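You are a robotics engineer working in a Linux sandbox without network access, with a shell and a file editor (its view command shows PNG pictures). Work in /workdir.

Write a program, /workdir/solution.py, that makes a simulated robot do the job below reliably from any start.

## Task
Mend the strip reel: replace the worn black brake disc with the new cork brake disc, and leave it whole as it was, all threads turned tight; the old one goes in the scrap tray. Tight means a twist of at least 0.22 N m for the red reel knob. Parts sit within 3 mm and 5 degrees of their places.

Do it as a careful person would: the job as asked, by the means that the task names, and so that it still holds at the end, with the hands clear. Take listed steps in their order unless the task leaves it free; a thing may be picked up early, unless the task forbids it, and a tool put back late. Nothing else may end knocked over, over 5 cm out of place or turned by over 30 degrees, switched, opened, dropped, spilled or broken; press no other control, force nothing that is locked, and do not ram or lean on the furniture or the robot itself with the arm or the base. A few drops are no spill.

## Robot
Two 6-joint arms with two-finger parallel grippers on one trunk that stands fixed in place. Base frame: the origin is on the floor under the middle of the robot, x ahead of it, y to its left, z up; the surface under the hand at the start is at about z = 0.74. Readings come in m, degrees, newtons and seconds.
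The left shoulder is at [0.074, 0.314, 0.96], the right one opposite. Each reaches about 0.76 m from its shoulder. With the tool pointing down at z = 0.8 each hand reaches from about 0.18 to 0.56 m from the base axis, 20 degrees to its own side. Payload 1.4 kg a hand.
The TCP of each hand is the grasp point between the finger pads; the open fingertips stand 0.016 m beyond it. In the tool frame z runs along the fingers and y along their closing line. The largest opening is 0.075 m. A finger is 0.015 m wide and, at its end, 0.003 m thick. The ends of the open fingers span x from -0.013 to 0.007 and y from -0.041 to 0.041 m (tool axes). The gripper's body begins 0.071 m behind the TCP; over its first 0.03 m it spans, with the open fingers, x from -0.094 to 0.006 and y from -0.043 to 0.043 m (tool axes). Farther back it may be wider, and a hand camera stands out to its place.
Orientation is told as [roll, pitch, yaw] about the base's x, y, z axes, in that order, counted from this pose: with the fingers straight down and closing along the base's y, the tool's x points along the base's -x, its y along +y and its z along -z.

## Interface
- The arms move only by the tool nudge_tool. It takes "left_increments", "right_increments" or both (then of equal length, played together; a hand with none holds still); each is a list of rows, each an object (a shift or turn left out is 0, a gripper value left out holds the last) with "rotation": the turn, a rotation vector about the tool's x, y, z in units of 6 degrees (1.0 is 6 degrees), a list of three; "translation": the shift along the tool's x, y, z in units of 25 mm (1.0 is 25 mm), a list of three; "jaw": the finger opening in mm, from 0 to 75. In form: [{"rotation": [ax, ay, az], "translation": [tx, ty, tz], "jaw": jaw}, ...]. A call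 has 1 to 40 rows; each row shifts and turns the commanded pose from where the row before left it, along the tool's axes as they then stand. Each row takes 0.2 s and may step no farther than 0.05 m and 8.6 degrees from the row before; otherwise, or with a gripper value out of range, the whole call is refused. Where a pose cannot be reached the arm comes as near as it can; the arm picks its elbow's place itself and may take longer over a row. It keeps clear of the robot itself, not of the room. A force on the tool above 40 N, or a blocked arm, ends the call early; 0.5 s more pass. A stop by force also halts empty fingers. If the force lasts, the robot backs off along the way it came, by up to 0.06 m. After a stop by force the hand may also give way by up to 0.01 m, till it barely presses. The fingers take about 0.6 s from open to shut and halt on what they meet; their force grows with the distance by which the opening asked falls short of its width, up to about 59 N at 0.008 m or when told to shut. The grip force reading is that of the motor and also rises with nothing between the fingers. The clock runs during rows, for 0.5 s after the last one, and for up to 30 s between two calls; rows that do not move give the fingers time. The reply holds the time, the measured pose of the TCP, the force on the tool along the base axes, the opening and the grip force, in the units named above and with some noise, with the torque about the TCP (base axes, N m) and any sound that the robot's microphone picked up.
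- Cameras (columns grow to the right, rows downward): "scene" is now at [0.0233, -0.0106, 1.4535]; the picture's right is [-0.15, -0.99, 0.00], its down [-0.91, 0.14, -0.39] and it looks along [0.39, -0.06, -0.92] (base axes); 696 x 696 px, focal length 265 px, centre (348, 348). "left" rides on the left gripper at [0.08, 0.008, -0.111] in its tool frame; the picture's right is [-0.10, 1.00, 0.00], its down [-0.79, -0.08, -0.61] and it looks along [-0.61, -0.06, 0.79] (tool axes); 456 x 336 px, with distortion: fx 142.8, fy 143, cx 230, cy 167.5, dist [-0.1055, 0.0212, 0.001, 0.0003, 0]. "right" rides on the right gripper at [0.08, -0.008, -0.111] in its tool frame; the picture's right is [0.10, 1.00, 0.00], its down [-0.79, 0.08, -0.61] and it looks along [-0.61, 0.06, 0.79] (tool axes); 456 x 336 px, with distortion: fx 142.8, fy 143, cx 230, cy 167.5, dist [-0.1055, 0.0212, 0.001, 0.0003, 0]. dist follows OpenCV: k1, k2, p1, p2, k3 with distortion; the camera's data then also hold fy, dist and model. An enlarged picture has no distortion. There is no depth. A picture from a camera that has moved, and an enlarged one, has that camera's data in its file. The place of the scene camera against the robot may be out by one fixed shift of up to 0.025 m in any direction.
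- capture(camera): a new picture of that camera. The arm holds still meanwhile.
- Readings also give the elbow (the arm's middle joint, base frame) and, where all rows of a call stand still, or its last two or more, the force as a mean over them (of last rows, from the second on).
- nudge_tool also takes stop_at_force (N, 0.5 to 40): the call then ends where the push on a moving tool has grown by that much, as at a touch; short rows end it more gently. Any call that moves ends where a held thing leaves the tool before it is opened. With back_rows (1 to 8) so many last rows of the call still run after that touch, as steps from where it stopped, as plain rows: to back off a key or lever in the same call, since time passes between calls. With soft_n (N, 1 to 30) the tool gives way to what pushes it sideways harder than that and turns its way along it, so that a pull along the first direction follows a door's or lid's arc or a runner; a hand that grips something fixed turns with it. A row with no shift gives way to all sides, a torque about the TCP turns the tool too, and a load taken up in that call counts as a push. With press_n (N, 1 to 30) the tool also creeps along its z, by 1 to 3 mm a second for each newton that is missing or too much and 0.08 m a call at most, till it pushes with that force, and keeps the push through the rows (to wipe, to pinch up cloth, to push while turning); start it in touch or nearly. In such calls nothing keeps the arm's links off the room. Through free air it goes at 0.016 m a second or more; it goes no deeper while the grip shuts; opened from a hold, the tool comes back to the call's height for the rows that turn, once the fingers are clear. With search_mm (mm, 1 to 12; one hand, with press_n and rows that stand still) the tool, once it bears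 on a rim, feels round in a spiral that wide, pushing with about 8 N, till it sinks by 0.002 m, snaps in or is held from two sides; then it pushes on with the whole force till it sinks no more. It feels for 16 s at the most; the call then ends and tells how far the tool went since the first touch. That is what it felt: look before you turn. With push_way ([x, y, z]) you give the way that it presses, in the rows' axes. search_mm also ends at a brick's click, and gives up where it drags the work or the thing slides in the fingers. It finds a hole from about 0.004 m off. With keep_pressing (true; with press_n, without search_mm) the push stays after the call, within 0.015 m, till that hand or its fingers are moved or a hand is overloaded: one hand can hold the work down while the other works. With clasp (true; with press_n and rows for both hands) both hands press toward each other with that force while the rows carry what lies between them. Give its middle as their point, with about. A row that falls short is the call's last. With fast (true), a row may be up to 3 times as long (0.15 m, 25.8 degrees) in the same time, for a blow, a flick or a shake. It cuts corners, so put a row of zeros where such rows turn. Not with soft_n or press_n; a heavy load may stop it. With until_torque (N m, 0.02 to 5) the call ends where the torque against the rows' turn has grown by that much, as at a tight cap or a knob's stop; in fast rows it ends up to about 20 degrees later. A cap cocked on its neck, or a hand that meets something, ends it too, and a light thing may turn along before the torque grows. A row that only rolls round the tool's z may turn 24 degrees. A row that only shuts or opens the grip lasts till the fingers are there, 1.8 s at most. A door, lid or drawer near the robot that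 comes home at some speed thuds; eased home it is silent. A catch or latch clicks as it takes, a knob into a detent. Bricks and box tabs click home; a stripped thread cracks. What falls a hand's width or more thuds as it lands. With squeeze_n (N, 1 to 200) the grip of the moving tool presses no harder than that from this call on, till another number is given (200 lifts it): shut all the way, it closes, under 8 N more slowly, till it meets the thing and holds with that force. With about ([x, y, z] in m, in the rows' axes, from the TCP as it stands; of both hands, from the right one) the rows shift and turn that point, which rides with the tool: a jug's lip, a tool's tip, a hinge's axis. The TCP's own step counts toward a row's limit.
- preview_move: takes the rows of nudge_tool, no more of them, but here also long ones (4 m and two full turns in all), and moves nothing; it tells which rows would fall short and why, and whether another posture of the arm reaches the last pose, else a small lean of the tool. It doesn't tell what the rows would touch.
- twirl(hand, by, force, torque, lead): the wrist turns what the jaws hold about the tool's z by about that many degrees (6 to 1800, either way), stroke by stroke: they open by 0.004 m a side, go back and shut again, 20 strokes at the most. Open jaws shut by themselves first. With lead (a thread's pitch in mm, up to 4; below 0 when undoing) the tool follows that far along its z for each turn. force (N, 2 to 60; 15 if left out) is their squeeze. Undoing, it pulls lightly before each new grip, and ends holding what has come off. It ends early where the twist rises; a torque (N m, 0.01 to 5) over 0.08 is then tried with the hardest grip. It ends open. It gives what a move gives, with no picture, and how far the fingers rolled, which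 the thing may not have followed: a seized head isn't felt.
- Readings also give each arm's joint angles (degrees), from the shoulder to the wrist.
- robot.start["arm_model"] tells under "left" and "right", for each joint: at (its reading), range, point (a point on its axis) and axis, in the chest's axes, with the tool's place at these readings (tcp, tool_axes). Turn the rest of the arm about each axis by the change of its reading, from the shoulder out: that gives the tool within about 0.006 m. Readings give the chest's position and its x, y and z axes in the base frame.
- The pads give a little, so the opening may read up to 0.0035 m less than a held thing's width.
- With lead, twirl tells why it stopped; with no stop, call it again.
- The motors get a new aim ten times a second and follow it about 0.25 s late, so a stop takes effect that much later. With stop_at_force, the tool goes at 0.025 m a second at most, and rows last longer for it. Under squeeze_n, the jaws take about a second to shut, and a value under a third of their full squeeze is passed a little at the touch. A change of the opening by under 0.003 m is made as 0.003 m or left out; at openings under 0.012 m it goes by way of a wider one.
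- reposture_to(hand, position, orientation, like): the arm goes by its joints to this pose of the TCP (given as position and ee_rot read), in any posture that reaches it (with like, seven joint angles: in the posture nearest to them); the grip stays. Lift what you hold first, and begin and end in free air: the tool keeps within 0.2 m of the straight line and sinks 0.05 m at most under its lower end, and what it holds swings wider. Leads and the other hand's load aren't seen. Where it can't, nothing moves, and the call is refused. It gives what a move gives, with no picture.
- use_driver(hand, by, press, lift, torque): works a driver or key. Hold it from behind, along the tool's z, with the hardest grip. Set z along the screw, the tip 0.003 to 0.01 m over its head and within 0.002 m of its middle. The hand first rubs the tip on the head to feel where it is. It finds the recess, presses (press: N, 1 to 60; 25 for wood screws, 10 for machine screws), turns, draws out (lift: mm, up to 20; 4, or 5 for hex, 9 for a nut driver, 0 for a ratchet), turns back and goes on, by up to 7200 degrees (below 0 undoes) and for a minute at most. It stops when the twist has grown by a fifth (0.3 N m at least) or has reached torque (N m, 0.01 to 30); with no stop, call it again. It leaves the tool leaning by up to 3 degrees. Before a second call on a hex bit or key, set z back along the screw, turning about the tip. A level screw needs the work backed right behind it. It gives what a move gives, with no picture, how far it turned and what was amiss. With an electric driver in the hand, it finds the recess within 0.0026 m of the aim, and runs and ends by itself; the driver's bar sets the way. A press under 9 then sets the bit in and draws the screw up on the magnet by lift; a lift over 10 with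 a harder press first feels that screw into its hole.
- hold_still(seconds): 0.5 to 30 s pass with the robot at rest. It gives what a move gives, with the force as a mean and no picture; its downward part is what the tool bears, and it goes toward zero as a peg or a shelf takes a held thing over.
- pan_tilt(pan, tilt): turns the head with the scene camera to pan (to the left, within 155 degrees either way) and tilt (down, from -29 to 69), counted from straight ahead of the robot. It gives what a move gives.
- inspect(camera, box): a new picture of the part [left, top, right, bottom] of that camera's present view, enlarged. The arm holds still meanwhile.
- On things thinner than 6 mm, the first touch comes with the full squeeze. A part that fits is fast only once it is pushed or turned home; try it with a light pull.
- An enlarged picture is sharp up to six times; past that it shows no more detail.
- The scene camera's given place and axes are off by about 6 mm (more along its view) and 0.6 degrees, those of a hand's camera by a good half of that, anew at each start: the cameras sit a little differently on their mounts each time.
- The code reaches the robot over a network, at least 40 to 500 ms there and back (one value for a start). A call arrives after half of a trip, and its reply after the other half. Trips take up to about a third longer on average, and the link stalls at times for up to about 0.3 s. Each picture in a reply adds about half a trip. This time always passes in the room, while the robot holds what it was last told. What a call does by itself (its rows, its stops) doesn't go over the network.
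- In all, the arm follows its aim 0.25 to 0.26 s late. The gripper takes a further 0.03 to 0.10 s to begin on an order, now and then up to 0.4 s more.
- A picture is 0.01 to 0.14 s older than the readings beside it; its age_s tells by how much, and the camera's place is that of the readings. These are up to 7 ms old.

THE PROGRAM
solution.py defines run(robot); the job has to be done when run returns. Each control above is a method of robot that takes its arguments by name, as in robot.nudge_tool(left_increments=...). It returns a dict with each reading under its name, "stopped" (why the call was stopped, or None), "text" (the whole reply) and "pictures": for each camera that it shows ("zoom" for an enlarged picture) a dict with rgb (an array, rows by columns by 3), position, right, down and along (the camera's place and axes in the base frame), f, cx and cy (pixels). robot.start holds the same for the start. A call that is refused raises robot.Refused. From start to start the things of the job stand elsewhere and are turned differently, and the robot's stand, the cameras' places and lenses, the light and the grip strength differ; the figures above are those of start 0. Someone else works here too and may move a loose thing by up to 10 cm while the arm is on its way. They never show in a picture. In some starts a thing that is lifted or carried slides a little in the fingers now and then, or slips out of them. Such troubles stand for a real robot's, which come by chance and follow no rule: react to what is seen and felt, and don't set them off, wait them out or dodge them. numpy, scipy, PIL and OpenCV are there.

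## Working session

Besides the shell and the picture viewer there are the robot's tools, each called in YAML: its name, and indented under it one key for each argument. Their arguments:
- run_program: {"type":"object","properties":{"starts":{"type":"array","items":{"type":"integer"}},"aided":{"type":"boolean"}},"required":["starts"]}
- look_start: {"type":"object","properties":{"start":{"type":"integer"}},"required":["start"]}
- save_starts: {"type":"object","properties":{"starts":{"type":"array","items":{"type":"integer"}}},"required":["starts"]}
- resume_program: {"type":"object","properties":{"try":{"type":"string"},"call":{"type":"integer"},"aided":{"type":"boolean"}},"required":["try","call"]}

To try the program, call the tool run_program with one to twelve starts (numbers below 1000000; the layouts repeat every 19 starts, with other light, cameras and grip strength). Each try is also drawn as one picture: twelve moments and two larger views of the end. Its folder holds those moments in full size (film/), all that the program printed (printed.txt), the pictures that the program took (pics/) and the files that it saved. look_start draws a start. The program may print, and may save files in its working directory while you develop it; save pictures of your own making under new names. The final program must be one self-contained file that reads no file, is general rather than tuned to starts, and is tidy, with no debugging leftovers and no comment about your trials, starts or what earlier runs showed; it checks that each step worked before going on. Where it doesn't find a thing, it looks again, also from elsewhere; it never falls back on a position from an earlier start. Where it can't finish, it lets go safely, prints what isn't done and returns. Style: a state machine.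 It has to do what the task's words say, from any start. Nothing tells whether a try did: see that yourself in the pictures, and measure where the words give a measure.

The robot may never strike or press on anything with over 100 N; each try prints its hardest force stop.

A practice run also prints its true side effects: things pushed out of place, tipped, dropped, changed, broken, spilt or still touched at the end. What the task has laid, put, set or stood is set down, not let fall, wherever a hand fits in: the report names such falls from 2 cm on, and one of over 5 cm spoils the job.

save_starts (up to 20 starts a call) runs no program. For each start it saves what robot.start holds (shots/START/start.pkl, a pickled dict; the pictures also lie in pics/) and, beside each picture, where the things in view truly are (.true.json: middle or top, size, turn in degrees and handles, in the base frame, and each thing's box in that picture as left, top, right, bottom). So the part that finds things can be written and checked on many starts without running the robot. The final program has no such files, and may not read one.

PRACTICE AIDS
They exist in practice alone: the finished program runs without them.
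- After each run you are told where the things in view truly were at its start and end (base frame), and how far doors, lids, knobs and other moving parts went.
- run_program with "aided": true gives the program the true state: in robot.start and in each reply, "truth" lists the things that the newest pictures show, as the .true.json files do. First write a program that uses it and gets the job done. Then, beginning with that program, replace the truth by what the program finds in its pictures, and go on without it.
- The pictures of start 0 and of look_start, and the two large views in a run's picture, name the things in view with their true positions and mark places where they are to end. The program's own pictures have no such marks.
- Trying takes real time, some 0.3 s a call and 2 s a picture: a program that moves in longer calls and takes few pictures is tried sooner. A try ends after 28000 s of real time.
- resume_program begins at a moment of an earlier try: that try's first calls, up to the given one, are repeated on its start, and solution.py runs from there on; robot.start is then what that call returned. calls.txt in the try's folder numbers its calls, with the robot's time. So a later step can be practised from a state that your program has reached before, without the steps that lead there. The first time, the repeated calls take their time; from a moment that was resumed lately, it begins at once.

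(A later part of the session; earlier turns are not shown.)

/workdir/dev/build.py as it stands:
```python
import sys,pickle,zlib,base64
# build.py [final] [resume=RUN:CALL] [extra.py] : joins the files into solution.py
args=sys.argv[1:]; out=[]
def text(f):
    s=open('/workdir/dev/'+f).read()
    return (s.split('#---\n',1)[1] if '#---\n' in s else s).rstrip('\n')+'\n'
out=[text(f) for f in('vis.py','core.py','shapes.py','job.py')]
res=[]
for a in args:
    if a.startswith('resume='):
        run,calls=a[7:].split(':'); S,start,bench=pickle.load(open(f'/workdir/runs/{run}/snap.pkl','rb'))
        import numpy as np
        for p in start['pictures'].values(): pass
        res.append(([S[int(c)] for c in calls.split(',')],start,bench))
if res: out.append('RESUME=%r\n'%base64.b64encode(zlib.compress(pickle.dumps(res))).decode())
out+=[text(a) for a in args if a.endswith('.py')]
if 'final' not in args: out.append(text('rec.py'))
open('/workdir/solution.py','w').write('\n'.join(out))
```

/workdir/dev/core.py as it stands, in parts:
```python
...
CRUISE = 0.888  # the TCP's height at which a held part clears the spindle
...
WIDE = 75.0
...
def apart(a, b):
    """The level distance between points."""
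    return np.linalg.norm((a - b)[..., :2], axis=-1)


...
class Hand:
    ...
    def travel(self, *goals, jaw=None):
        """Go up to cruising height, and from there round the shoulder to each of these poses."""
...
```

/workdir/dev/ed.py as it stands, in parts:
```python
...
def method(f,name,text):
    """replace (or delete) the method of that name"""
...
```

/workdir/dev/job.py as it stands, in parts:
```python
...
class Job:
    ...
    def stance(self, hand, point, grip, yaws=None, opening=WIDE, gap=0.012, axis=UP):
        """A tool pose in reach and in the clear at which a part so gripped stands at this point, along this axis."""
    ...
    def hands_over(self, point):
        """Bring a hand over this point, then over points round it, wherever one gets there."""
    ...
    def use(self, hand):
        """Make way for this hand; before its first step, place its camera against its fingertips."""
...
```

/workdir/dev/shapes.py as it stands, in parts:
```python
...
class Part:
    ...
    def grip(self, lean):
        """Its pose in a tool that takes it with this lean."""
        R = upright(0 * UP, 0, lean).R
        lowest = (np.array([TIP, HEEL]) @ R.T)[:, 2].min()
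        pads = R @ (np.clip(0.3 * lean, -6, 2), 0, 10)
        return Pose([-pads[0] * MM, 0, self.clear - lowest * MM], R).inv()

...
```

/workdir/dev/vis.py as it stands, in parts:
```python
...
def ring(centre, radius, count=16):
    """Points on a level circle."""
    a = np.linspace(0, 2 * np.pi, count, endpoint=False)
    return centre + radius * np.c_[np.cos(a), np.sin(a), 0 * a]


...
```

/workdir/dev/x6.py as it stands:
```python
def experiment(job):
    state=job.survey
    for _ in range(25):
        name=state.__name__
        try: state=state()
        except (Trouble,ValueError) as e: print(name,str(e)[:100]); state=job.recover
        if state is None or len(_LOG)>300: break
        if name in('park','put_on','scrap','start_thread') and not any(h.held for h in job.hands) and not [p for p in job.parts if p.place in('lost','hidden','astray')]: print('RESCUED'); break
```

```bash
cd /workdir/dev; cat ed.py; python3 - <<'E'
from ed import *
method('job.py','hands_over','''    def hands_over(self, point):
        """Bring a hand over this point, then over points round it, but never far out from its shoulder."""
        for hand in sorted(self.hands, key=lambda hand: hand is not self.worker):
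            for spot in (point, *ring(point, 0.09, 3)):
                near = hand.base + (spot - hand.base) * min(1, 0.45 / apart(spot, hand.base))
                tool = apart(near, spot) < 0.15 and self.stance(hand, np.r_[near[:2], CRUISE], self.cork.grip(0))
                if tool:
                    self.use(hand).travel(tool, jaw=WIDE)
                    yield hand
''')
E
grep -n "def hands_over" -A12 job.py; ./tr.sh 052_start18 'STATE\|state' 400 100 | tail -25; ./tr.sh 052_start17 'STATE\|state' 400 100 | tail -15; cat tr.sh; sed -n 1,108p rec.py
```

```text
def sub(f,*pairs):
    f='/workdir/dev/'+f; s=open(f).read()
    for a,b in pairs:
        assert s.count(a)==1,(f,s.count(a),a)
        s=s.replace(a,b)
    open(f,'w').write(s)
def method(f,name,text):
    """replace (or delete) the method of that name"""
    import re
    f='/workdir/dev/'+f; s=open(f).read()
    m=list(re.finditer(r'^    def %s\(.*?(?=^    def |^    # |^    @|^\S|\Z)'%name,s,re.S|re.M)); assert len(m)==1,(name,len(m))
    m=m[0]; old=m.group(0); tail=old[len(old.rstrip('\n')):]
    s=s[:m.start()]+(text.strip('\n')+tail if text else '')+s[m.end():]
    open(f,'w').write(s)
592:    def hands_over(self, point):
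593-        """Bring a hand over this point, then over points round it, but never far out from its shoulder."""
594-        for hand in sorted(self.hands, key=lambda hand: hand is not self.worker):
595-            for spot in (point, *ring(point, 0.09, 3)):
596-                near = hand.base + (spot - hand.base) * min(1, 0.45 / apart(spot, hand.base))
597-                tool = apart(near, spot) < 0.15 and self.stance(hand, np.r_[near[:2], CRUISE], self.cork.grip(0))
598-                if tool:
599-                    self.use(hand).travel(tool, jaw=WIDE)
600-                    yield hand
601-
602-    def use(self, hand):
603-        """Make way for this hand; before its first step, place its camera against its fingertips."""
604-        for other in self.hands:
#!/bin/bash
# tr.sh RUN FROM_PATTERN NLINES
sed -n "/$2/,\$p" /workdir/runs/$1/trace.txt | head -${3:-40} | sed -e 's/ *{"\(left\|right\) joints allow[^}]*}//' -e 's/stopped in row \([0-9]*\) ([a-z ]*): /STOP\1 /' -e 's/the force on the tool changed by as much as was asked.*/force/' -e "s/{'stop_at_force': \([0-9]*\)}/sf\1/" -e 's/  */ /g' | cut -c1-${4:-170}
#---
import pickle as _pk, time as _time
np.set_printoptions(precision=1,suppress=True,linewidth=200)
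_LOG=[]; _VIEWS=[]; _OUT=[]; _SNAP={}; _TRUE={}
def note(*a): _OUT.append(' '.join(str(x) for x in a))
def extra(r):
    return ' | '.join(l for l in r['text'].split('\n') if not l.startswith(('left_','right_','chest','head','clock','left joints','right joints')))
_call=Link.__call__
def _rec(self,control,**a):
    r=_call(self,control,**a); _LOG.append((control,a,{k:v for k,v in r.items() if k!='pictures'}))
    for t in r.get('truth',[]):
        if 'centre' in t: _TRUE[t['name']]=(len(_LOG),t)
    if control=='nudge_tool':
        s='left' if 'left_increments' in a else 'right'; rows=a[s+'_increments']
        h=[h for h in _JOB[0].hands if h.side==s][0]
        odd={k:v for k,v in r.items() if not k.startswith(('left_','right_','chest','head','clock','text','pictures','stopped','truth','left joints','right joints'))}
        note('   #%d t%.0f %s n%d'%(len(_LOG),r['clock'],s[0],len(rows)),{k:v for k,v in a.items() if 'incr' not in k} or '','p',h.pose.p/MM,'yaw %.1f'%heading(h.pose.R),'F',r[s+'_contact_force'],'Tz',r[s+'_wrist_torque'][2],'w %.1f'%h.width,r[s+'_grip_force'],(r['stopped'] or '')[:150],odd or '')
    return r
Link.__call__=_rec
_zoom=Link.zoom
def _z(self,camera,uv):
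    v=_zoom(self,camera,uv); v.name=camera; v.n=len(_LOG); v.fits=[]; _VIEWS.append(v)
    if len(_VIEWS)>4: _VIEWS[-5]=_pack(_VIEWS[-5])
    return v
Link.zoom=_z
def _tr(name):
    n,t=_TRUE.get(name,(0,None))
    return None if n!=len(_LOG) else (np.array(t['centre'])-[0,0,t['size'][2]/2],t['yaw'],t['tilt'])
_fit=Part.fit
def _f(self,view,guess,span,*a,**k):
    p=_fit(self,view,guess,span,*a,**k); t=_tr(self.name)
    view.fits.append((self.name,None if p is None else (p.p,p.R),(guess.p,guess.R)))
    note('   fit v%d'%(len(_VIEWS)-1),self.name.split()[-1],'NONE' if p is None else '%s d %s tilt %s yaw %.0f'%(p.p/MM,(p.p-guess.p)/MM,np.degrees(p.axis[:2]),heading(p.R)),'true %s %s %s'%(t[0]/MM,t[1],t[2]) if t else '')
    return p
Part.fit=_f
_fr=Part.fit_resting
def _f2(self,view,guesses,span,*a,**k):
    guesses=list(guesses); p=_fr(self,view,guesses,span,*a,**k); guess=guesses[0]; t=_tr(self.name)
    if True:
        view.fits.append((self.name,None if p is None else (p.p,p.R),(guess.p,guess.R)))
        note('   fit v%d'%(len(_VIEWS)-1),self.name.split()[-1],'NONE' if p is None else '%s d %s tilt %s yaw %.0f'%(p.p/MM,(p.p-guess.p)/MM,np.degrees(p.axis[:2]),heading(p.R)),'TURNED %d'%self.turned*bool(self.turned),'true %s %s %s'%(t[0]/MM,t[1],t[2]) if t else '')
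    return p
Part.fit_resting=_f2
_ss=Job.sight_spindle
def _s(self,*a,**k):
    p=_ss(self,*a,**k); note('   spindle v%d'%(len(_VIEWS)-1),None if p is None else (p-self.spindle)/MM); return p
Job.sight_spindle=_s
_ff=Hand.find_fingertips
def _g(self):
    ok=_ff(self); note('   tips',self.side,ok,(self.mount.p-self.given_mount.p)/MM); return ok
Hand.find_fingertips=_g
STATES='survey line_up unscrew take_off pick_up park scrap put_on start_thread screw_down tighten check seek recover give_up stand_up seek_tray'.split()
def _snap(job):
    idx=lambda p: None if p is None else job.parts.index(p)
    P=lambda p: None if p is None else (p.p,p.R)
    return dict(hands=[dict(aim=P(h.aim),mount=P(h.mount),given_mount=P(h.given_mount),grip=P(h.grip),error=h.error,ready=h.ready,held=idx(h.held),sightings=[(P(a),b,P(c),d,e) for a,b,c,d,e in h.sightings]) for h in job.hands],
        parts=[(P(p.pose),p.place) for p in job.parts],more=[(p.yaw,p.turned) for p in job.parts],tray=P(job.tray.pose),stack=[idx(p) for p in job.stack],part=idx(job.part),spots={idx(k):v for k,v in job.spots.items()},
        worker=job.worker and job.worker.side,plain={k:v for k,v in job.__dict__.items() if isinstance(v,(bool,int,float,np.ndarray))})
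def _restore(job,d,start,bench):
    P=lambda p: None if p is None else Pose(*p); part=lambda i: None if i is None else job.parts[i]
    for h,e in zip(job.hands,d['hands']):
        h.aim,h.mount,h.given_mount,h.grip=(P(e[k]) for k in('aim','mount','given_mount','grip')); h.error=e['error']; h.ready=e['ready']; h.held=part(e['held']); h.sightings=[(P(a),b,P(c),d_,e_) for a,b,c,d_,e_ in e['sightings']]
    for p,(a,b) in zip(job.parts,d['parts']): p.pose,p.place=P(a),b
    for p,(a,b) in zip(job.parts,d.get('more',[])): p.yaw,p.turned=a,(90 if b is True else int(b))
    job.tray.pose=P(d['tray']); job.stack=[part(i) for i in d['stack']]; job.part=part(d['part']); job.spots={part(k):v for k,v in d['spots'].items()}
    job.worker=[h for h in job.hands if h.side==d['worker']][0]; job.__dict__.update(d['plain'])
    job.bench=Bench.__new__(Bench); job.bench.__dict__.update(bench)
def _wrap(name):
    f=getattr(Job,name)
    def g(self):
        if name not in('survey','line_up'): _SNAP[len(_LOG)]=(name,_snap(self))
        note('== %s %s call %d t%.0f'%(name,self.part.name.split()[-1] if self.part else '',len(_LOG),self.link.readings['clock']))
        try: return f(self)
        except Exception as e:
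            note('!! %s'%e)
            if not isinstance(e,Trouble):
                import traceback; print('EXC',traceback.format_exc()[-600:])
            raise
    g.__name__=name; setattr(Job,name,g)
for _n in STATES:
    if hasattr(Job,_n): _wrap(_n)
_JOB=[]; RESUME=globals().get('RESUME')
def _pack(v):
        return v if isinstance(v,dict) else (dict(name=v.name,n=v.n,jpg=cv2.imencode('.jpg',v.rgb.clip(0,255).astype(np.uint8),[cv2.IMWRITE_JPEG_QUALITY,97,cv2.IMWRITE_JPEG_SAMPLING_FACTOR,cv2.IMWRITE_JPEG_SAMPLING_FACTOR_444])[1],cam=(v.camera.p,v.camera.R),f=v.f,centre=v.centre,free=np.packbits(v.free),
                        tool=(v.tool.p,v.tool.R) if hasattr(v,'tool') else None,read=(v.read.p,v.read.R) if hasattr(v,'read') else None,fits=v.fits))
def _save(start):
    out=[_pack(v) for v in _VIEWS]
    _pk.dump((_LOG,out),open('log.pkl','wb')); open('trace.txt','w').write('\n'.join(_OUT)+'\n')
    b=_JOB[0].bench
    _pk.dump((_SNAP,start,b and b.__dict__),open('snap.pkl','wb'))
def run(robot):
    if RESUME:
        import base64,zlib
        now=robot.start
        (name,d),start,bench=min([(s,st,b) for ss,st,b in _pk.loads(zlib.decompress(base64.b64decode(RESUME))) for s in ss],
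            key=lambda e: sum(np.linalg.norm(h['aim'][0]-now[k+'_position']) for h,k in zip(e[0][1]['hands'],('left','right'))))
        class Shim:
            Refused=robot.Refused
            def __getattr__(s,k): return getattr(robot,k)
        shim=Shim(); shim.start=start; job=Job(shim); job.link.readings.update(now); _restore(job,d,start,bench)
        first=getattr(job,name); job.survey=first
    else:
        job=Job(robot); start=dict(robot.start)
    _JOB.append(job)
    if 'experiment' in globals(): job.run=lambda: experiment(job)
    try: job.run()
    finally:
        _save(start); print('calls',len(_LOG),'t %.0f'%job.link.readings['clock'],'cpu %.0f'%_time.process_time())
```

```bash
cd /workdir/dev; for r in 052_start18 052_start17 052_start13 052_start12; do echo $r; grep '^==\|^!!\|^DROP' ../runs/$r/trace.txt | tail -n +8 | cut -c1-70 | tr '\n' ';' | tail -c 1100; echo; done
```

```text
052_start18
2 t632;!! there is no free spot for the worn black brake disc;== recover disc call 272 t632;== park disc call 272 t632;!! there is no free spot for the worn black brake disc;== recover disc call 272 t632;== park disc call 272 t632;!! there is no free spot for the worn black brake disc;== recover disc call 272 t632;== park disc call 272 t632;!! there is no free spot for the worn black brake disc;== recover disc call 272 t632;== park disc call 272 t632;!! there is no free spot for the worn black brake disc;== recover disc call 272 t632;== park disc call 272 t632;!! there is no free spot for the worn black brake disc;== recover disc call 272 t632;== park disc call 272 t632;!! there is no free spot for the worn black brake disc;== recover disc call 272 t632;== park disc call 272 t632;!! there is no free spot for the worn black brake disc;== recover disc call 272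 t632;== park disc call 272 t632;!! there is no free spot for the worn black brake disc;== recover disc call 272 t632;== give_up disc call 272 t632;== park disc call 272 t632;!! there is no free spot for the worn black brake disc;
052_start17
6 t678;!! there is no free spot for the worn black brake disc;== recover disc call 346 t678;== park disc call 346 t678;!! there is no free spot for the worn black brake disc;== recover disc call 346 t678;== park disc call 346 t678;!! there is no free spot for the worn black brake disc;== recover disc call 346 t678;== park disc call 346 t678;!! there is no free spot for the worn black brake disc;== recover disc call 346 t678;== park disc call 346 t678;!! there is no free spot for the worn black brake disc;== recover disc call 346 t678;== park disc call 346 t678;!! there is no free spot for the worn black brake disc;== recover disc call 346 t678;== park disc call 346 t678;!! there is no free spot for the worn black brake disc;== recover disc call 346 t678;== park disc call 346 t678;!! there is no free spot for the worn black brake disc;== recover disc call 346 t678;== park disc call 346 t678;!! there is no free spot for the worn black brake disc;== recover disc call 346 t678;== give_up disc call 346 t678;== park disc call 346 t678;!! there is no free spot for the worn black brake disc;
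052_start13
== park keeper call 157 t354;== take_off reel call 165 t369;== park reel call 177 t390;DROP reel out r=55 -> d 57 z 802 tilt 54;!! the left hand was stopped on its way: dropped;== recover reel call 181 t396;== seek reel call 182 t398;!! the brass coil reel is nowhere in sight;== recover reel call 214 t445;== take_off disc call 214 t445;!! the fingers met something on their way down;== recover disc call 230 t476;== take_off disc call 230 t476;!! the fingers met something on their way down;== recover disc call 247 t506;== take_off disc call 247 t506;!! the fingers met something on their way down;== recover disc call 254 t518;== take_off disc call 254 t518;!! the fingers met something on their way down;== recover disc call 270 t546;== take_off disc call 270 t546;!! the fingers met something on their way down;== recover disc call 276 t557;== take_off disc call 276 t557;!! the worn black brake disc does not show on its seat;== recover disc call 288 t576;== seek disc call 288 t576;!! the worn black brake disc is nowhere in sight;== recover disc call 385 t912;== give_up reel call 385 t912;
052_start12
ke spring is nowhere in sight;== recover spring call 584 t1577;== take_off keeper call 584 t1577;!! the fingers met something on their way down;== recover keeper call 590 t1589;== take_off keeper call 590 t1589;== park keeper call 602 t1606;== seek spring call 610 t1620;!! the yellow brake spring is nowhere in sight;== recover spring call 693 t2042;== take_off reel call 693 t2042;== park reel call 705 t2095;== seek spring call 713 t2109;!! the left hand was stopped on its way: out of reach;== recover spring call 764 t2358;== seek spring call 764 t2358;!! the yellow brake spring is nowhere in sight;== recover spring call 865 t2806;== take_off disc call 865 t2806;== park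 disc call 878 t2828;== seek spring call 886 t2840;!! the left hand was stopped on its way: out of reach;== recover spring call 948 t3086;== seek spring call 948 t3086;!! the left hand was stopped on its way: stopped in row 4 (left hand):;== recover spring call 1010 t3346;== seek spring call 1010 t3346;!! the left hand was stopped on its way: out of reach;== recover spring call 1072 t3589;== seek spring call 1072 t3589;
```

```bash
cd /workdir/dev; python3 build.py resume=052_start18:239 resume=052_start17:346 x6.py; grep -n '^==' ../runs/052_start18/trace.txt | awk '$5>=225 && $5<=272' | uniq -f1 | head -8
```

```text
251:== scrap disc call 234 t543
256:== recover disc call 238 t552
258:== seek disc call 239 t554
262:== pick_up disc call 243 t555
267:== recover disc call 246 t579
268:== pick_up disc call 246 t579
273:== recover disc call 249 t586
274:== pick_up disc call 249 t586
```

resume_program:
  try: "052_start18"
  call: 239
  aided: true

```text
start 18: the program ran to its end; ended at 756 s after 72 calls; force stops 0; side effects: reel brake worn is still touched; picture: runs/053_start18/film.png
truly, at the start (base frame, m): new cork brake disc middle [0.378, -0.027, 0.745], turned 42.0 degrees; brass coil reel middle [0.427, 0.23, 0.799], turned -90.0 degrees; black star keeper middle [0.427, 0.23, 0.806], turned -90.0 degrees; yellow brake spring middle [0.427, 0.23, 0.828], turned -90.0 degrees; red reel knob middle [0.427, 0.23, 0.848], turned -90.0 degrees; scrap tray top [0.341, 0.108, 0.744], turned 163.0 degrees; yellow plug middle [0.335, -0.442, 0.747], turned 1.0 degrees; white plug middle [0.251, -0.442, 0.747], turned 1.0 degrees; scrap tray middle [0.341, 0.108, 0.752], turned 163.0 degrees
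truly, at the end (base frame, m): new cork brake disc middle [0.378, -0.027, 0.745], turned 42.0 degrees; brass coil reel middle [0.362, 0.401, 0.752], turned -62.0 degrees; black star keeper middle [0.375, 0.581, 0.752], turned -80.0 degrees; yellow brake spring middle [0.481, 0.354, 0.75], turned -72.0 degrees; red reel knob middle [0.302, 0.279, 0.75], turned 5.0 degrees; worn black brake disc middle [0.332, 0.1, 0.872], turned -108.0 degrees; scrap tray top [0.341, 0.108, 0.744], turned 163.0 degrees; scrap tray middle [0.341, 0.108, 0.752], turned 163.0 degrees; white plug middle [0.251, -0.442, 0.747], turned 1.0 degrees; yellow plug middle [0.335, -0.442, 0.747], turned 1.0 degrees; strip reel leaflet middle [0.72, 0.138, 0.873], turned -74.0 degrees
pick_up the hand does not get to the worn black brake disc
pick_up the hand does not get to the worn black brake disc
pick_up the hand does not get to the worn black brake disc
pick_up the hand does not get to the worn black brake disc
pick_up the hand does not get to the worn black brake disc
pick_up the worn black brake disc is not where it was
calls 72 t 755 cpu 78
```

```bash
cd /workdir/dev; cut -c1-190 ../runs/053_start18/trace.txt | sed -e 's/stopped in row \([0-9]*\) ([a-z ]*): /STOP\1 /' -e 's/the force on the tool changed by as much as was asked.*/force/' -e "s/{'stop_at_force': \([0-9]*\)}/sf\1/" -e 's/  */ /g' | head -110
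```

```text
== seek disc call 0 t554
 #1 t555 l n3 p [351.6 128.3 904.4] yaw -30.7 F [0.1, -0.1, -1.0] Tz -0.02 w 75.0 0.0 
 fit v1 disc NONE true [378. 156. 759.5] -123.0 55
 fit v2 disc NONE true [378. 156. 759.5] -123.0 55
 fit v3 disc NONE true [378. 156. 759.5] -123.0 55
 fit v4 disc NONE 
 #7 t585 l n7 p [441.2 128.7 907.5] yaw -53.9 F [-1.3, 0.1, -0.3] Tz 0.0 w 75.0 0.1 
 fit v6 disc [379. 162.2 761.8] d [ 3.9 2.7 21.8] tilt [13.2 45.1] yaw 10 true [378. 156. 759.5] -123.0 55
== pick_up disc call 9 t585
 #10 t595 l n13 p [393.8 211.8 888.7] yaw -110.2 F [1.2, -0.9, -0.5] Tz 0.03 w 72.1 0.0 
 fit v7 disc [381.7 151. 763.5] d [ 2.7 -11.3 1.6] tilt [13.4 45.4] yaw 11 true [378. 156. 759.5] -123.0 55
 #12 t601 l n20 sf10 p [394.7 201. 803.8] yaw -110.6 F [-1.4, -0.2, 0.3] Tz 0.04 w 72.1 0.0 STOP20 the force on the tool changed by as much as was
!! the hand does not get to the worn black brake disc
== recover disc call 12 t601
== pick_up disc call 12 t601
 #13 t605 l n8 p [395. 197.2 887.6] yaw -105.6 F [-2.0, -0.4, 0.4] Tz -0.01 w 72.1 0.0 
 fit v8 disc [385.3 150.9 766.3] d [ 3.6 -0.1 2.8] tilt [13.5 45.2] yaw 11 true [378. 156. 759.5] -123.0 55
 #15 t610 l n19 sf10 p [400.6 197.5 809.7] yaw -105.4 F [0.4, 1.7, 1.3] Tz 0.05 w 72.1 0.1 STOP19 the force on the tool changed by as much as was a
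!! the hand does not get to the worn black brake disc
== recover disc call 15 t610
== pick_up disc call 15 t610
 #16 t615 l n10 p [387.4 203.4 887.4] yaw -87.3 F [-0.9, 0.4, -0.2] Tz 0.03 w 72.1 0.0 
 fit v9 disc [382.3 151.4 767.4] d [-3.1 0.6 1.1] tilt [12.8 45.5] yaw 10 true [378. 156. 759.5] -123.0 55
 #18 t620 l n19 sf10 p [394.5 200.8 812.6] yaw -86.6 F [1.8, 0.7, 1.4] Tz -0.02 w 72.1 0.2 STOP18 the force on the tool changed by as much as was a
!! the hand does not get to the worn black brake disc
== recover disc call 18 t620
== pick_up disc call 18 t620
 #19 t625 l n8 p [394.1 200.8 887.8] yaw -99.6 F [0.5, 0.6, -0.4] Tz 0.03 w 72.1 0.1 
 fit v10 disc [381.5 150.7 765.3] d [-0.8 -0.7 -2. ] tilt [12.9 45.9] yaw 10 true [378. 156. 759.5] -123.0 55
 #21 t631 l n20 sf10 p [395.3 200.5 808.3] yaw -99.8 F [0.6, 1.3, 0.2] Tz -0.04 w 72.1 0.0 STOP20 the force on the tool changed by as much as was a
!! the hand does not get to the worn black brake disc
== recover disc call 21 t631
== pick_up disc call 21 t631
 #22 t635 l n7 p [394.6 200.7 888.2] yaw -94.1 F [-0.6, 0.3, -0.2] Tz 0.02 w 72.1 0.0 
 fit v11 disc [380.1 153.2 765.8] d [-1.3 2.4 0.4] tilt [13.2 45.7] yaw 11 true [378. 156. 759.5] -123.0 55
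 #24 t641 l n19 sf10 p [393.7 202.2 810.1] yaw -93.8 F [-1.1, 0.0, 0.7] Tz -0.02 w 72.1 0.0 STOP19 the force on the tool changed by as much as was 
!! the hand does not get to the worn black brake disc
== recover disc call 24 t641
== pick_up disc call 24 t641
 #25 t646 l n9 p [395.6 203.4 886.6] yaw -110.5 F [-1.7, 0.5, -0.5] Tz 0.02 w 72.1 0.1 
 fit v12 disc [379.8 154.9 759.5] d [-0.4 1.7 -6.3] tilt [13.8 45.6] yaw 12 true [378. 156. 759.5] -123.0 55
 #27 t652 l n20 sf10 p [395. 205.4 793.4] yaw -111.3 F [-0.1, 0.7, 0.9] Tz 0.0 w 72.1 0.1 
 fit v13 disc NONE true [378. 156. 759.5] -123.0 55
 fit v14 disc NONE true [378. 156. 759.5] -123.0 55
 fit v14 disc NONE true [378. 156. 759.5] -123.0 55
 fit v14 disc NONE true [378. 156. 759.5] -123.0 55
 fit v14 disc [380.4 156.1 759.2] d [ -4.3 -15.4 -0.3] tilt [13.7 45.5] yaw 12 true [378. 156. 759.5] -123.0 55
 fit v15 disc NONE true [378. 156. 759.5] -123.0 55
 #31 t657 l n6 p [394.9 206.1 886.1] yaw -111.3 F [-0.3, -0.1, -0.8] Tz -0.01 w 72.1 0.0 
 fit v16 disc [380. 155.1 759.5] d [-0.9 -4.8 -0. ] tilt [13.9 45.4] yaw 12 true [378. 156. 759.5] -123.0 55
 fit v17 disc [380. 155.4 760. ] d [0.1 0.3 0.6] tilt [14.1 45.7] yaw 13 true [378. 156. 759.5] -123.0 55
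 #34 t660 l n7 p [412.5 257.3 831.9] yaw -111.7 F [-1.8, -0.4, 0.2] Tz -0.01 w 72.1 0.0 
 #35 t662 l n2 p [410.9 256.7 830.4] yaw -111.6 F [-1.5, 0.5, -0.5] Tz 0.0 w 72.1 0.1 
 #36 t667 l n22 sf6 p [385.6 173.2 772.7] yaw -111.9 F [-0.1, 1.1, 1.0] Tz 0.0 w 72.1 0.1 
 fit v18 disc NONE true [378. 156. 759.5] -123.0 55
 fit v19 disc NONE true [378. 156. 759.5] -123.0 55
 fit v19 disc NONE true [378. 156. 759.5] -123.0 55
 fit v19 disc NONE true [378. 156. 759.5] -123.0 55
 fit v19 disc NONE true [378. 156. 759.5] -123.0 55
 #39 t671 l n7 p [385.4 172.5 886.3] yaw -111.6 F [-0.1, 0.1, 0.9] Tz -0.02 w 72.1 0.1 
 fit v20 disc NONE true [378. 156. 759.5] -123.0 55
 fit v20 disc NONE true [378. 156. 759.5] -123.0 55
 fit v20 disc NONE true [378. 156. 759.5] -123.0 55
 fit v20 disc NONE true [378. 156. 759.5] -123.0 55
!! the worn black brake disc is not where it was
== recover disc call 40 t671
== seek disc call 40 t671
 #41 t677 l n17 p [380.9 155.1 908. ] yaw -24.5 F [-0.2, 0.2, 0.0] Tz 0.01 w 75.0 0.1 
 fit v22 disc NONE true [378. 156. 759.5] -123.0 55
 fit v23 disc NONE true [378. 156. 759.5] -123.0 55
 fit v24 disc NONE 
 fit v25 disc NONE true [378. 156. 759.5] -123.0 55
 #47 t706 l n12 p [469.5 156.3 905.4] yaw -79.2 F [-1.1, 0.5, -1.1] Tz 0.02 w 75.0 0.1 
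 fit v27 disc [379.5 161.8 762.5] d [ 6.9 2.3 22.5] tilt [13.1 45.2] yaw 10 true [378. 156. 759.5] -123.0 55
== pick_up disc call 49 t706
 #50 t716 l n12 p [394.2 212.2 887.6] yaw -104.5 F [0.6, 0.3, -0.7] Tz 0.0 w 72.1 0.2 
 fit v28 disc [380.1 153.4 762.9] d [ 0.6 -8.4 0.4] tilt [13.3 45.1] yaw 11 true [378. 156. 759.5] -123.0 55
 #52 t722 l n20 sf10 p [395.2 204.3 799.6] yaw -104.8 F [-1.6, 0.8, 7.4] Tz 0.08 w 71.7 0.1 
 fit v29 disc [381.2 155.2 763.3] d [1.1 1.8 0.4] tilt [13. 43.2] yaw 10 true [378. 156. 759.5] -123.0 55
 #54 t724 l n2 p [395.1 208.6 794.4] yaw -104.0 F [0.3, 9.2, 15.8] Tz 0.32 w 71.6 0.0 
 #55 t726 l n2 p [390. 183.5 791.1] yaw -105.2 F [0.0, -0.3, 0.2] Tz 0.0 w 72.1 0.0 
 #56 t727 l n2 p [393.1 192.6 792.9] yaw -105.2 F [1.1, 0.2, -0.6] Tz -0.01 w 72.1 0.0 
 #57 t730 l n8 sf6 p [387.7 170.8 775.9] yaw -105.5 F [1.0, -0.1, 0.6] Tz 0.01 w 72.1 0.0 
 #58 t731 l n2 p [386.9 172. 775. ] yaw -104.9 F [-1.2, -0.8, 0.4] Tz -0.02 w 72.1 0.1 
 fit v30 disc NONE true [378. 156. 759.5] -123.0 55
 fit v31 disc NONE true [378. 156. 759.5] -123.0 55
 fit v31 disc NONE true [378. 156. 759.5] -123.0 55
 fit v31 disc NONE true [378. 156. 759.5] -123.0 55
 fit v31 disc NONE true [378. 156. 759.5] -123.0 55
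 #61 t735 l n7 p [386.7 171.4 886.6] yaw -104.8 F [-0.3, -0.2, -0.7] Tz -0.02 w 72.1 0.1 
 fit v32 disc [378.8 153.6 760.4] d [ 0.3 -6.6 -3. ] tilt [13.2 42.8] yaw 10 true [378. 156. 759.5] -123.0 55
 fit v33 disc [379. 154.1 761.1] d [0.2 0.5 0.7] tilt [13.9 45.3] yaw 12 true [378. 156. 759.5] -123.0 55
 #64 t740 l n9 p [383.6 173.1 774.3] yaw -104.9 F [-0.1, -0.5, 0.2] Tz 0.0 w 72.1 0.0 
 #65 t741 l n2 p [383.7 172.3 771.7] yaw -105.4 F [-0.5, 1.0, -0.2] Tz 0.01 w 72.1 0.1 
 #66 t743 l n2 {'squeeze_n': 30} p [384.9 171.9 771.4] yaw -105.4 F [0.6, -0.6, 0.2] Tz -0.02 w 51.7 30.6 
 #67 t747 l n16 p [385.4 172.6 885.8] yaw -105.3 F [0.1, -0.5, -0.8] Tz 0.03 w 51.7 30.9 
 fit v34 disc [381. 158.2 877.5] d [1.5 3.1 1.7] tilt [13.7 46.4] yaw 12 true [379. 157. 874.5] -125.0 55
 #69 t751 l n10 p [381.2 157.6 889.6] yaw -103.9 F [-1.3, 0.7, -0.3] Tz 0.02 w 51.7 29.9 
== scrap disc call 69 t751
 #70 t753 l n6 p [336.7 115.7 887.8] yaw -94.1 F [-0.2, 0.3, 1.0] Tz 0.01 w 51.7 30.8 
 #71 t755 l n2 p [336.7 115.8 887.8] yaw -94.0 F [-0.1, -0.1, 0.5] Tz 0.01 w 51.7 30.7 
```

View /workdir/runs/053_start18/film.png

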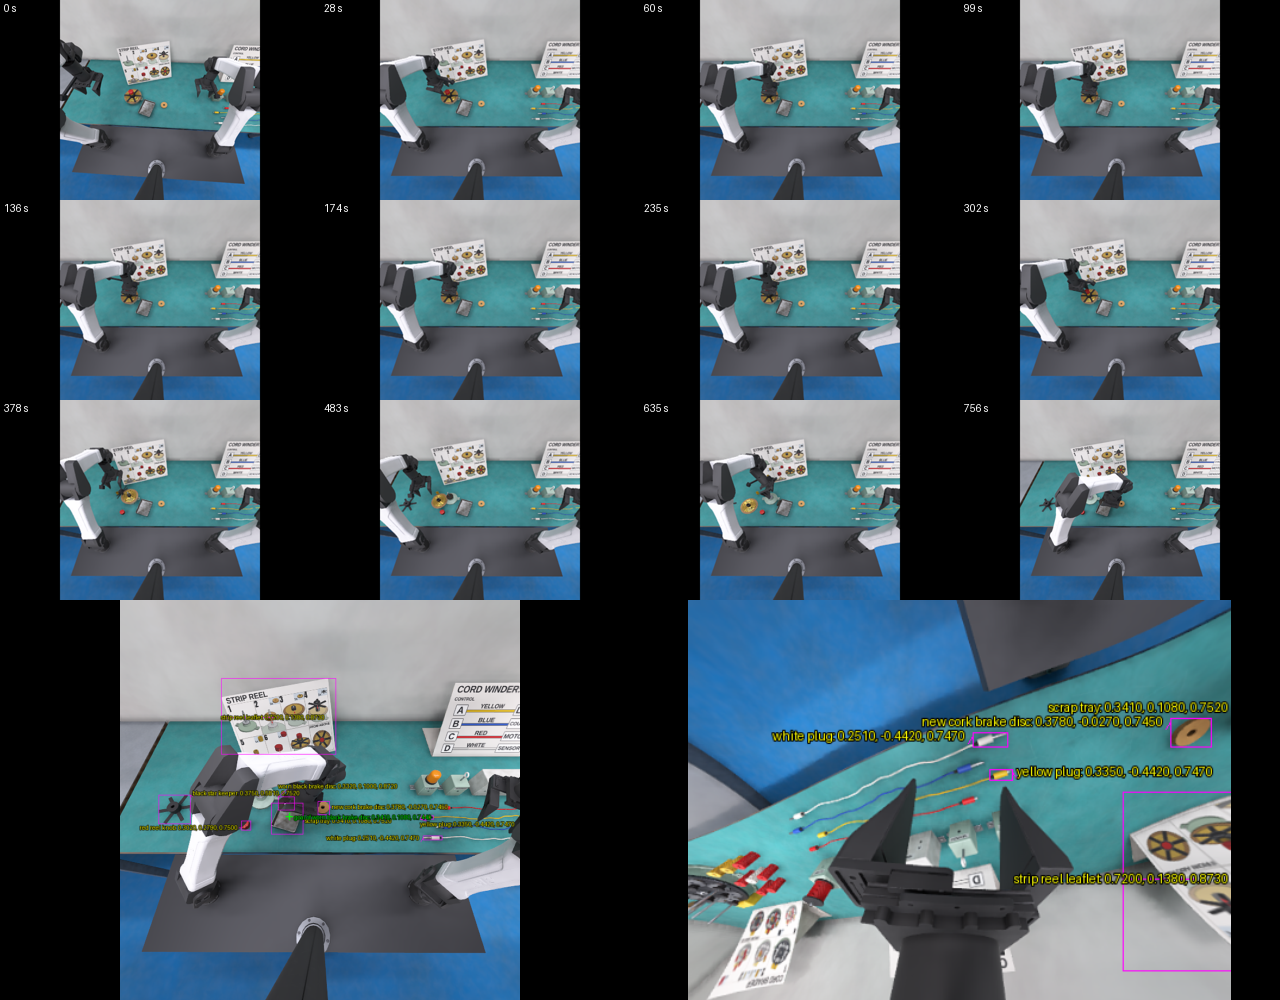

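resume_program:
  try: "052_start17"
  call: 346
  aided: true

```text
start 17: the program ran to its end; ended at 690 s after 8 calls; force stops 0; side effects: none; picture: runs/054_start17/film.png
truly, at the start (base frame, m): new cork brake disc middle [0.198, -0.147, 0.745], turned 6.0 degrees; brass coil reel middle [0.377, 0.08, 0.799], turned -90.0 degrees; black star keeper middle [0.377, 0.08, 0.806], turned -90.0 degrees; yellow brake spring middle [0.377, 0.08, 0.828], turned -90.0 degrees; red reel knob middle [0.377, 0.08, 0.848], turned -90.0 degrees; scrap tray top [0.408, -0.077, 0.744], turned 124.0 degrees; scrap tray middle [0.408, -0.077, 0.752], turned 124.0 degrees
truly, at the end (base frame, m): new cork brake disc middle [0.198, -0.147, 0.745], turned 6.0 degrees; brass coil reel middle [0.312, 0.244, 0.752], turned -70.0 degrees; black star keeper middle [0.474, 0.302, 0.752], turned -57.0 degrees; yellow brake spring middle [0.356, 0.375, 0.75], turned -41.0 degrees; red reel knob middle [0.452, 0.188, 0.75], turned -32.0 degrees; worn black brake disc middle [0.269, -0.003, 0.745], turned -96.0 degrees; scrap tray top [0.408, -0.077, 0.744], turned 124.0 degrees; scrap tray middle [0.408, -0.077, 0.752], turned 124.0 degrees; white plug middle [0.201, -0.592, 0.747], turned 0.0 degrees; yellow plug middle [0.285, -0.592, 0.747], turned 0.0 degrees; strip reel leaflet middle [0.651, 0.106, 0.873], turned -106.0 degrees
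RESCUED
calls 8 t 690 cpu 3
```

```bash
cd /workdir/dev; for f in vis core shapes job; do cp $f.py old/${f}_054.py; done; python3 build.py
```

```text
(no output)
```

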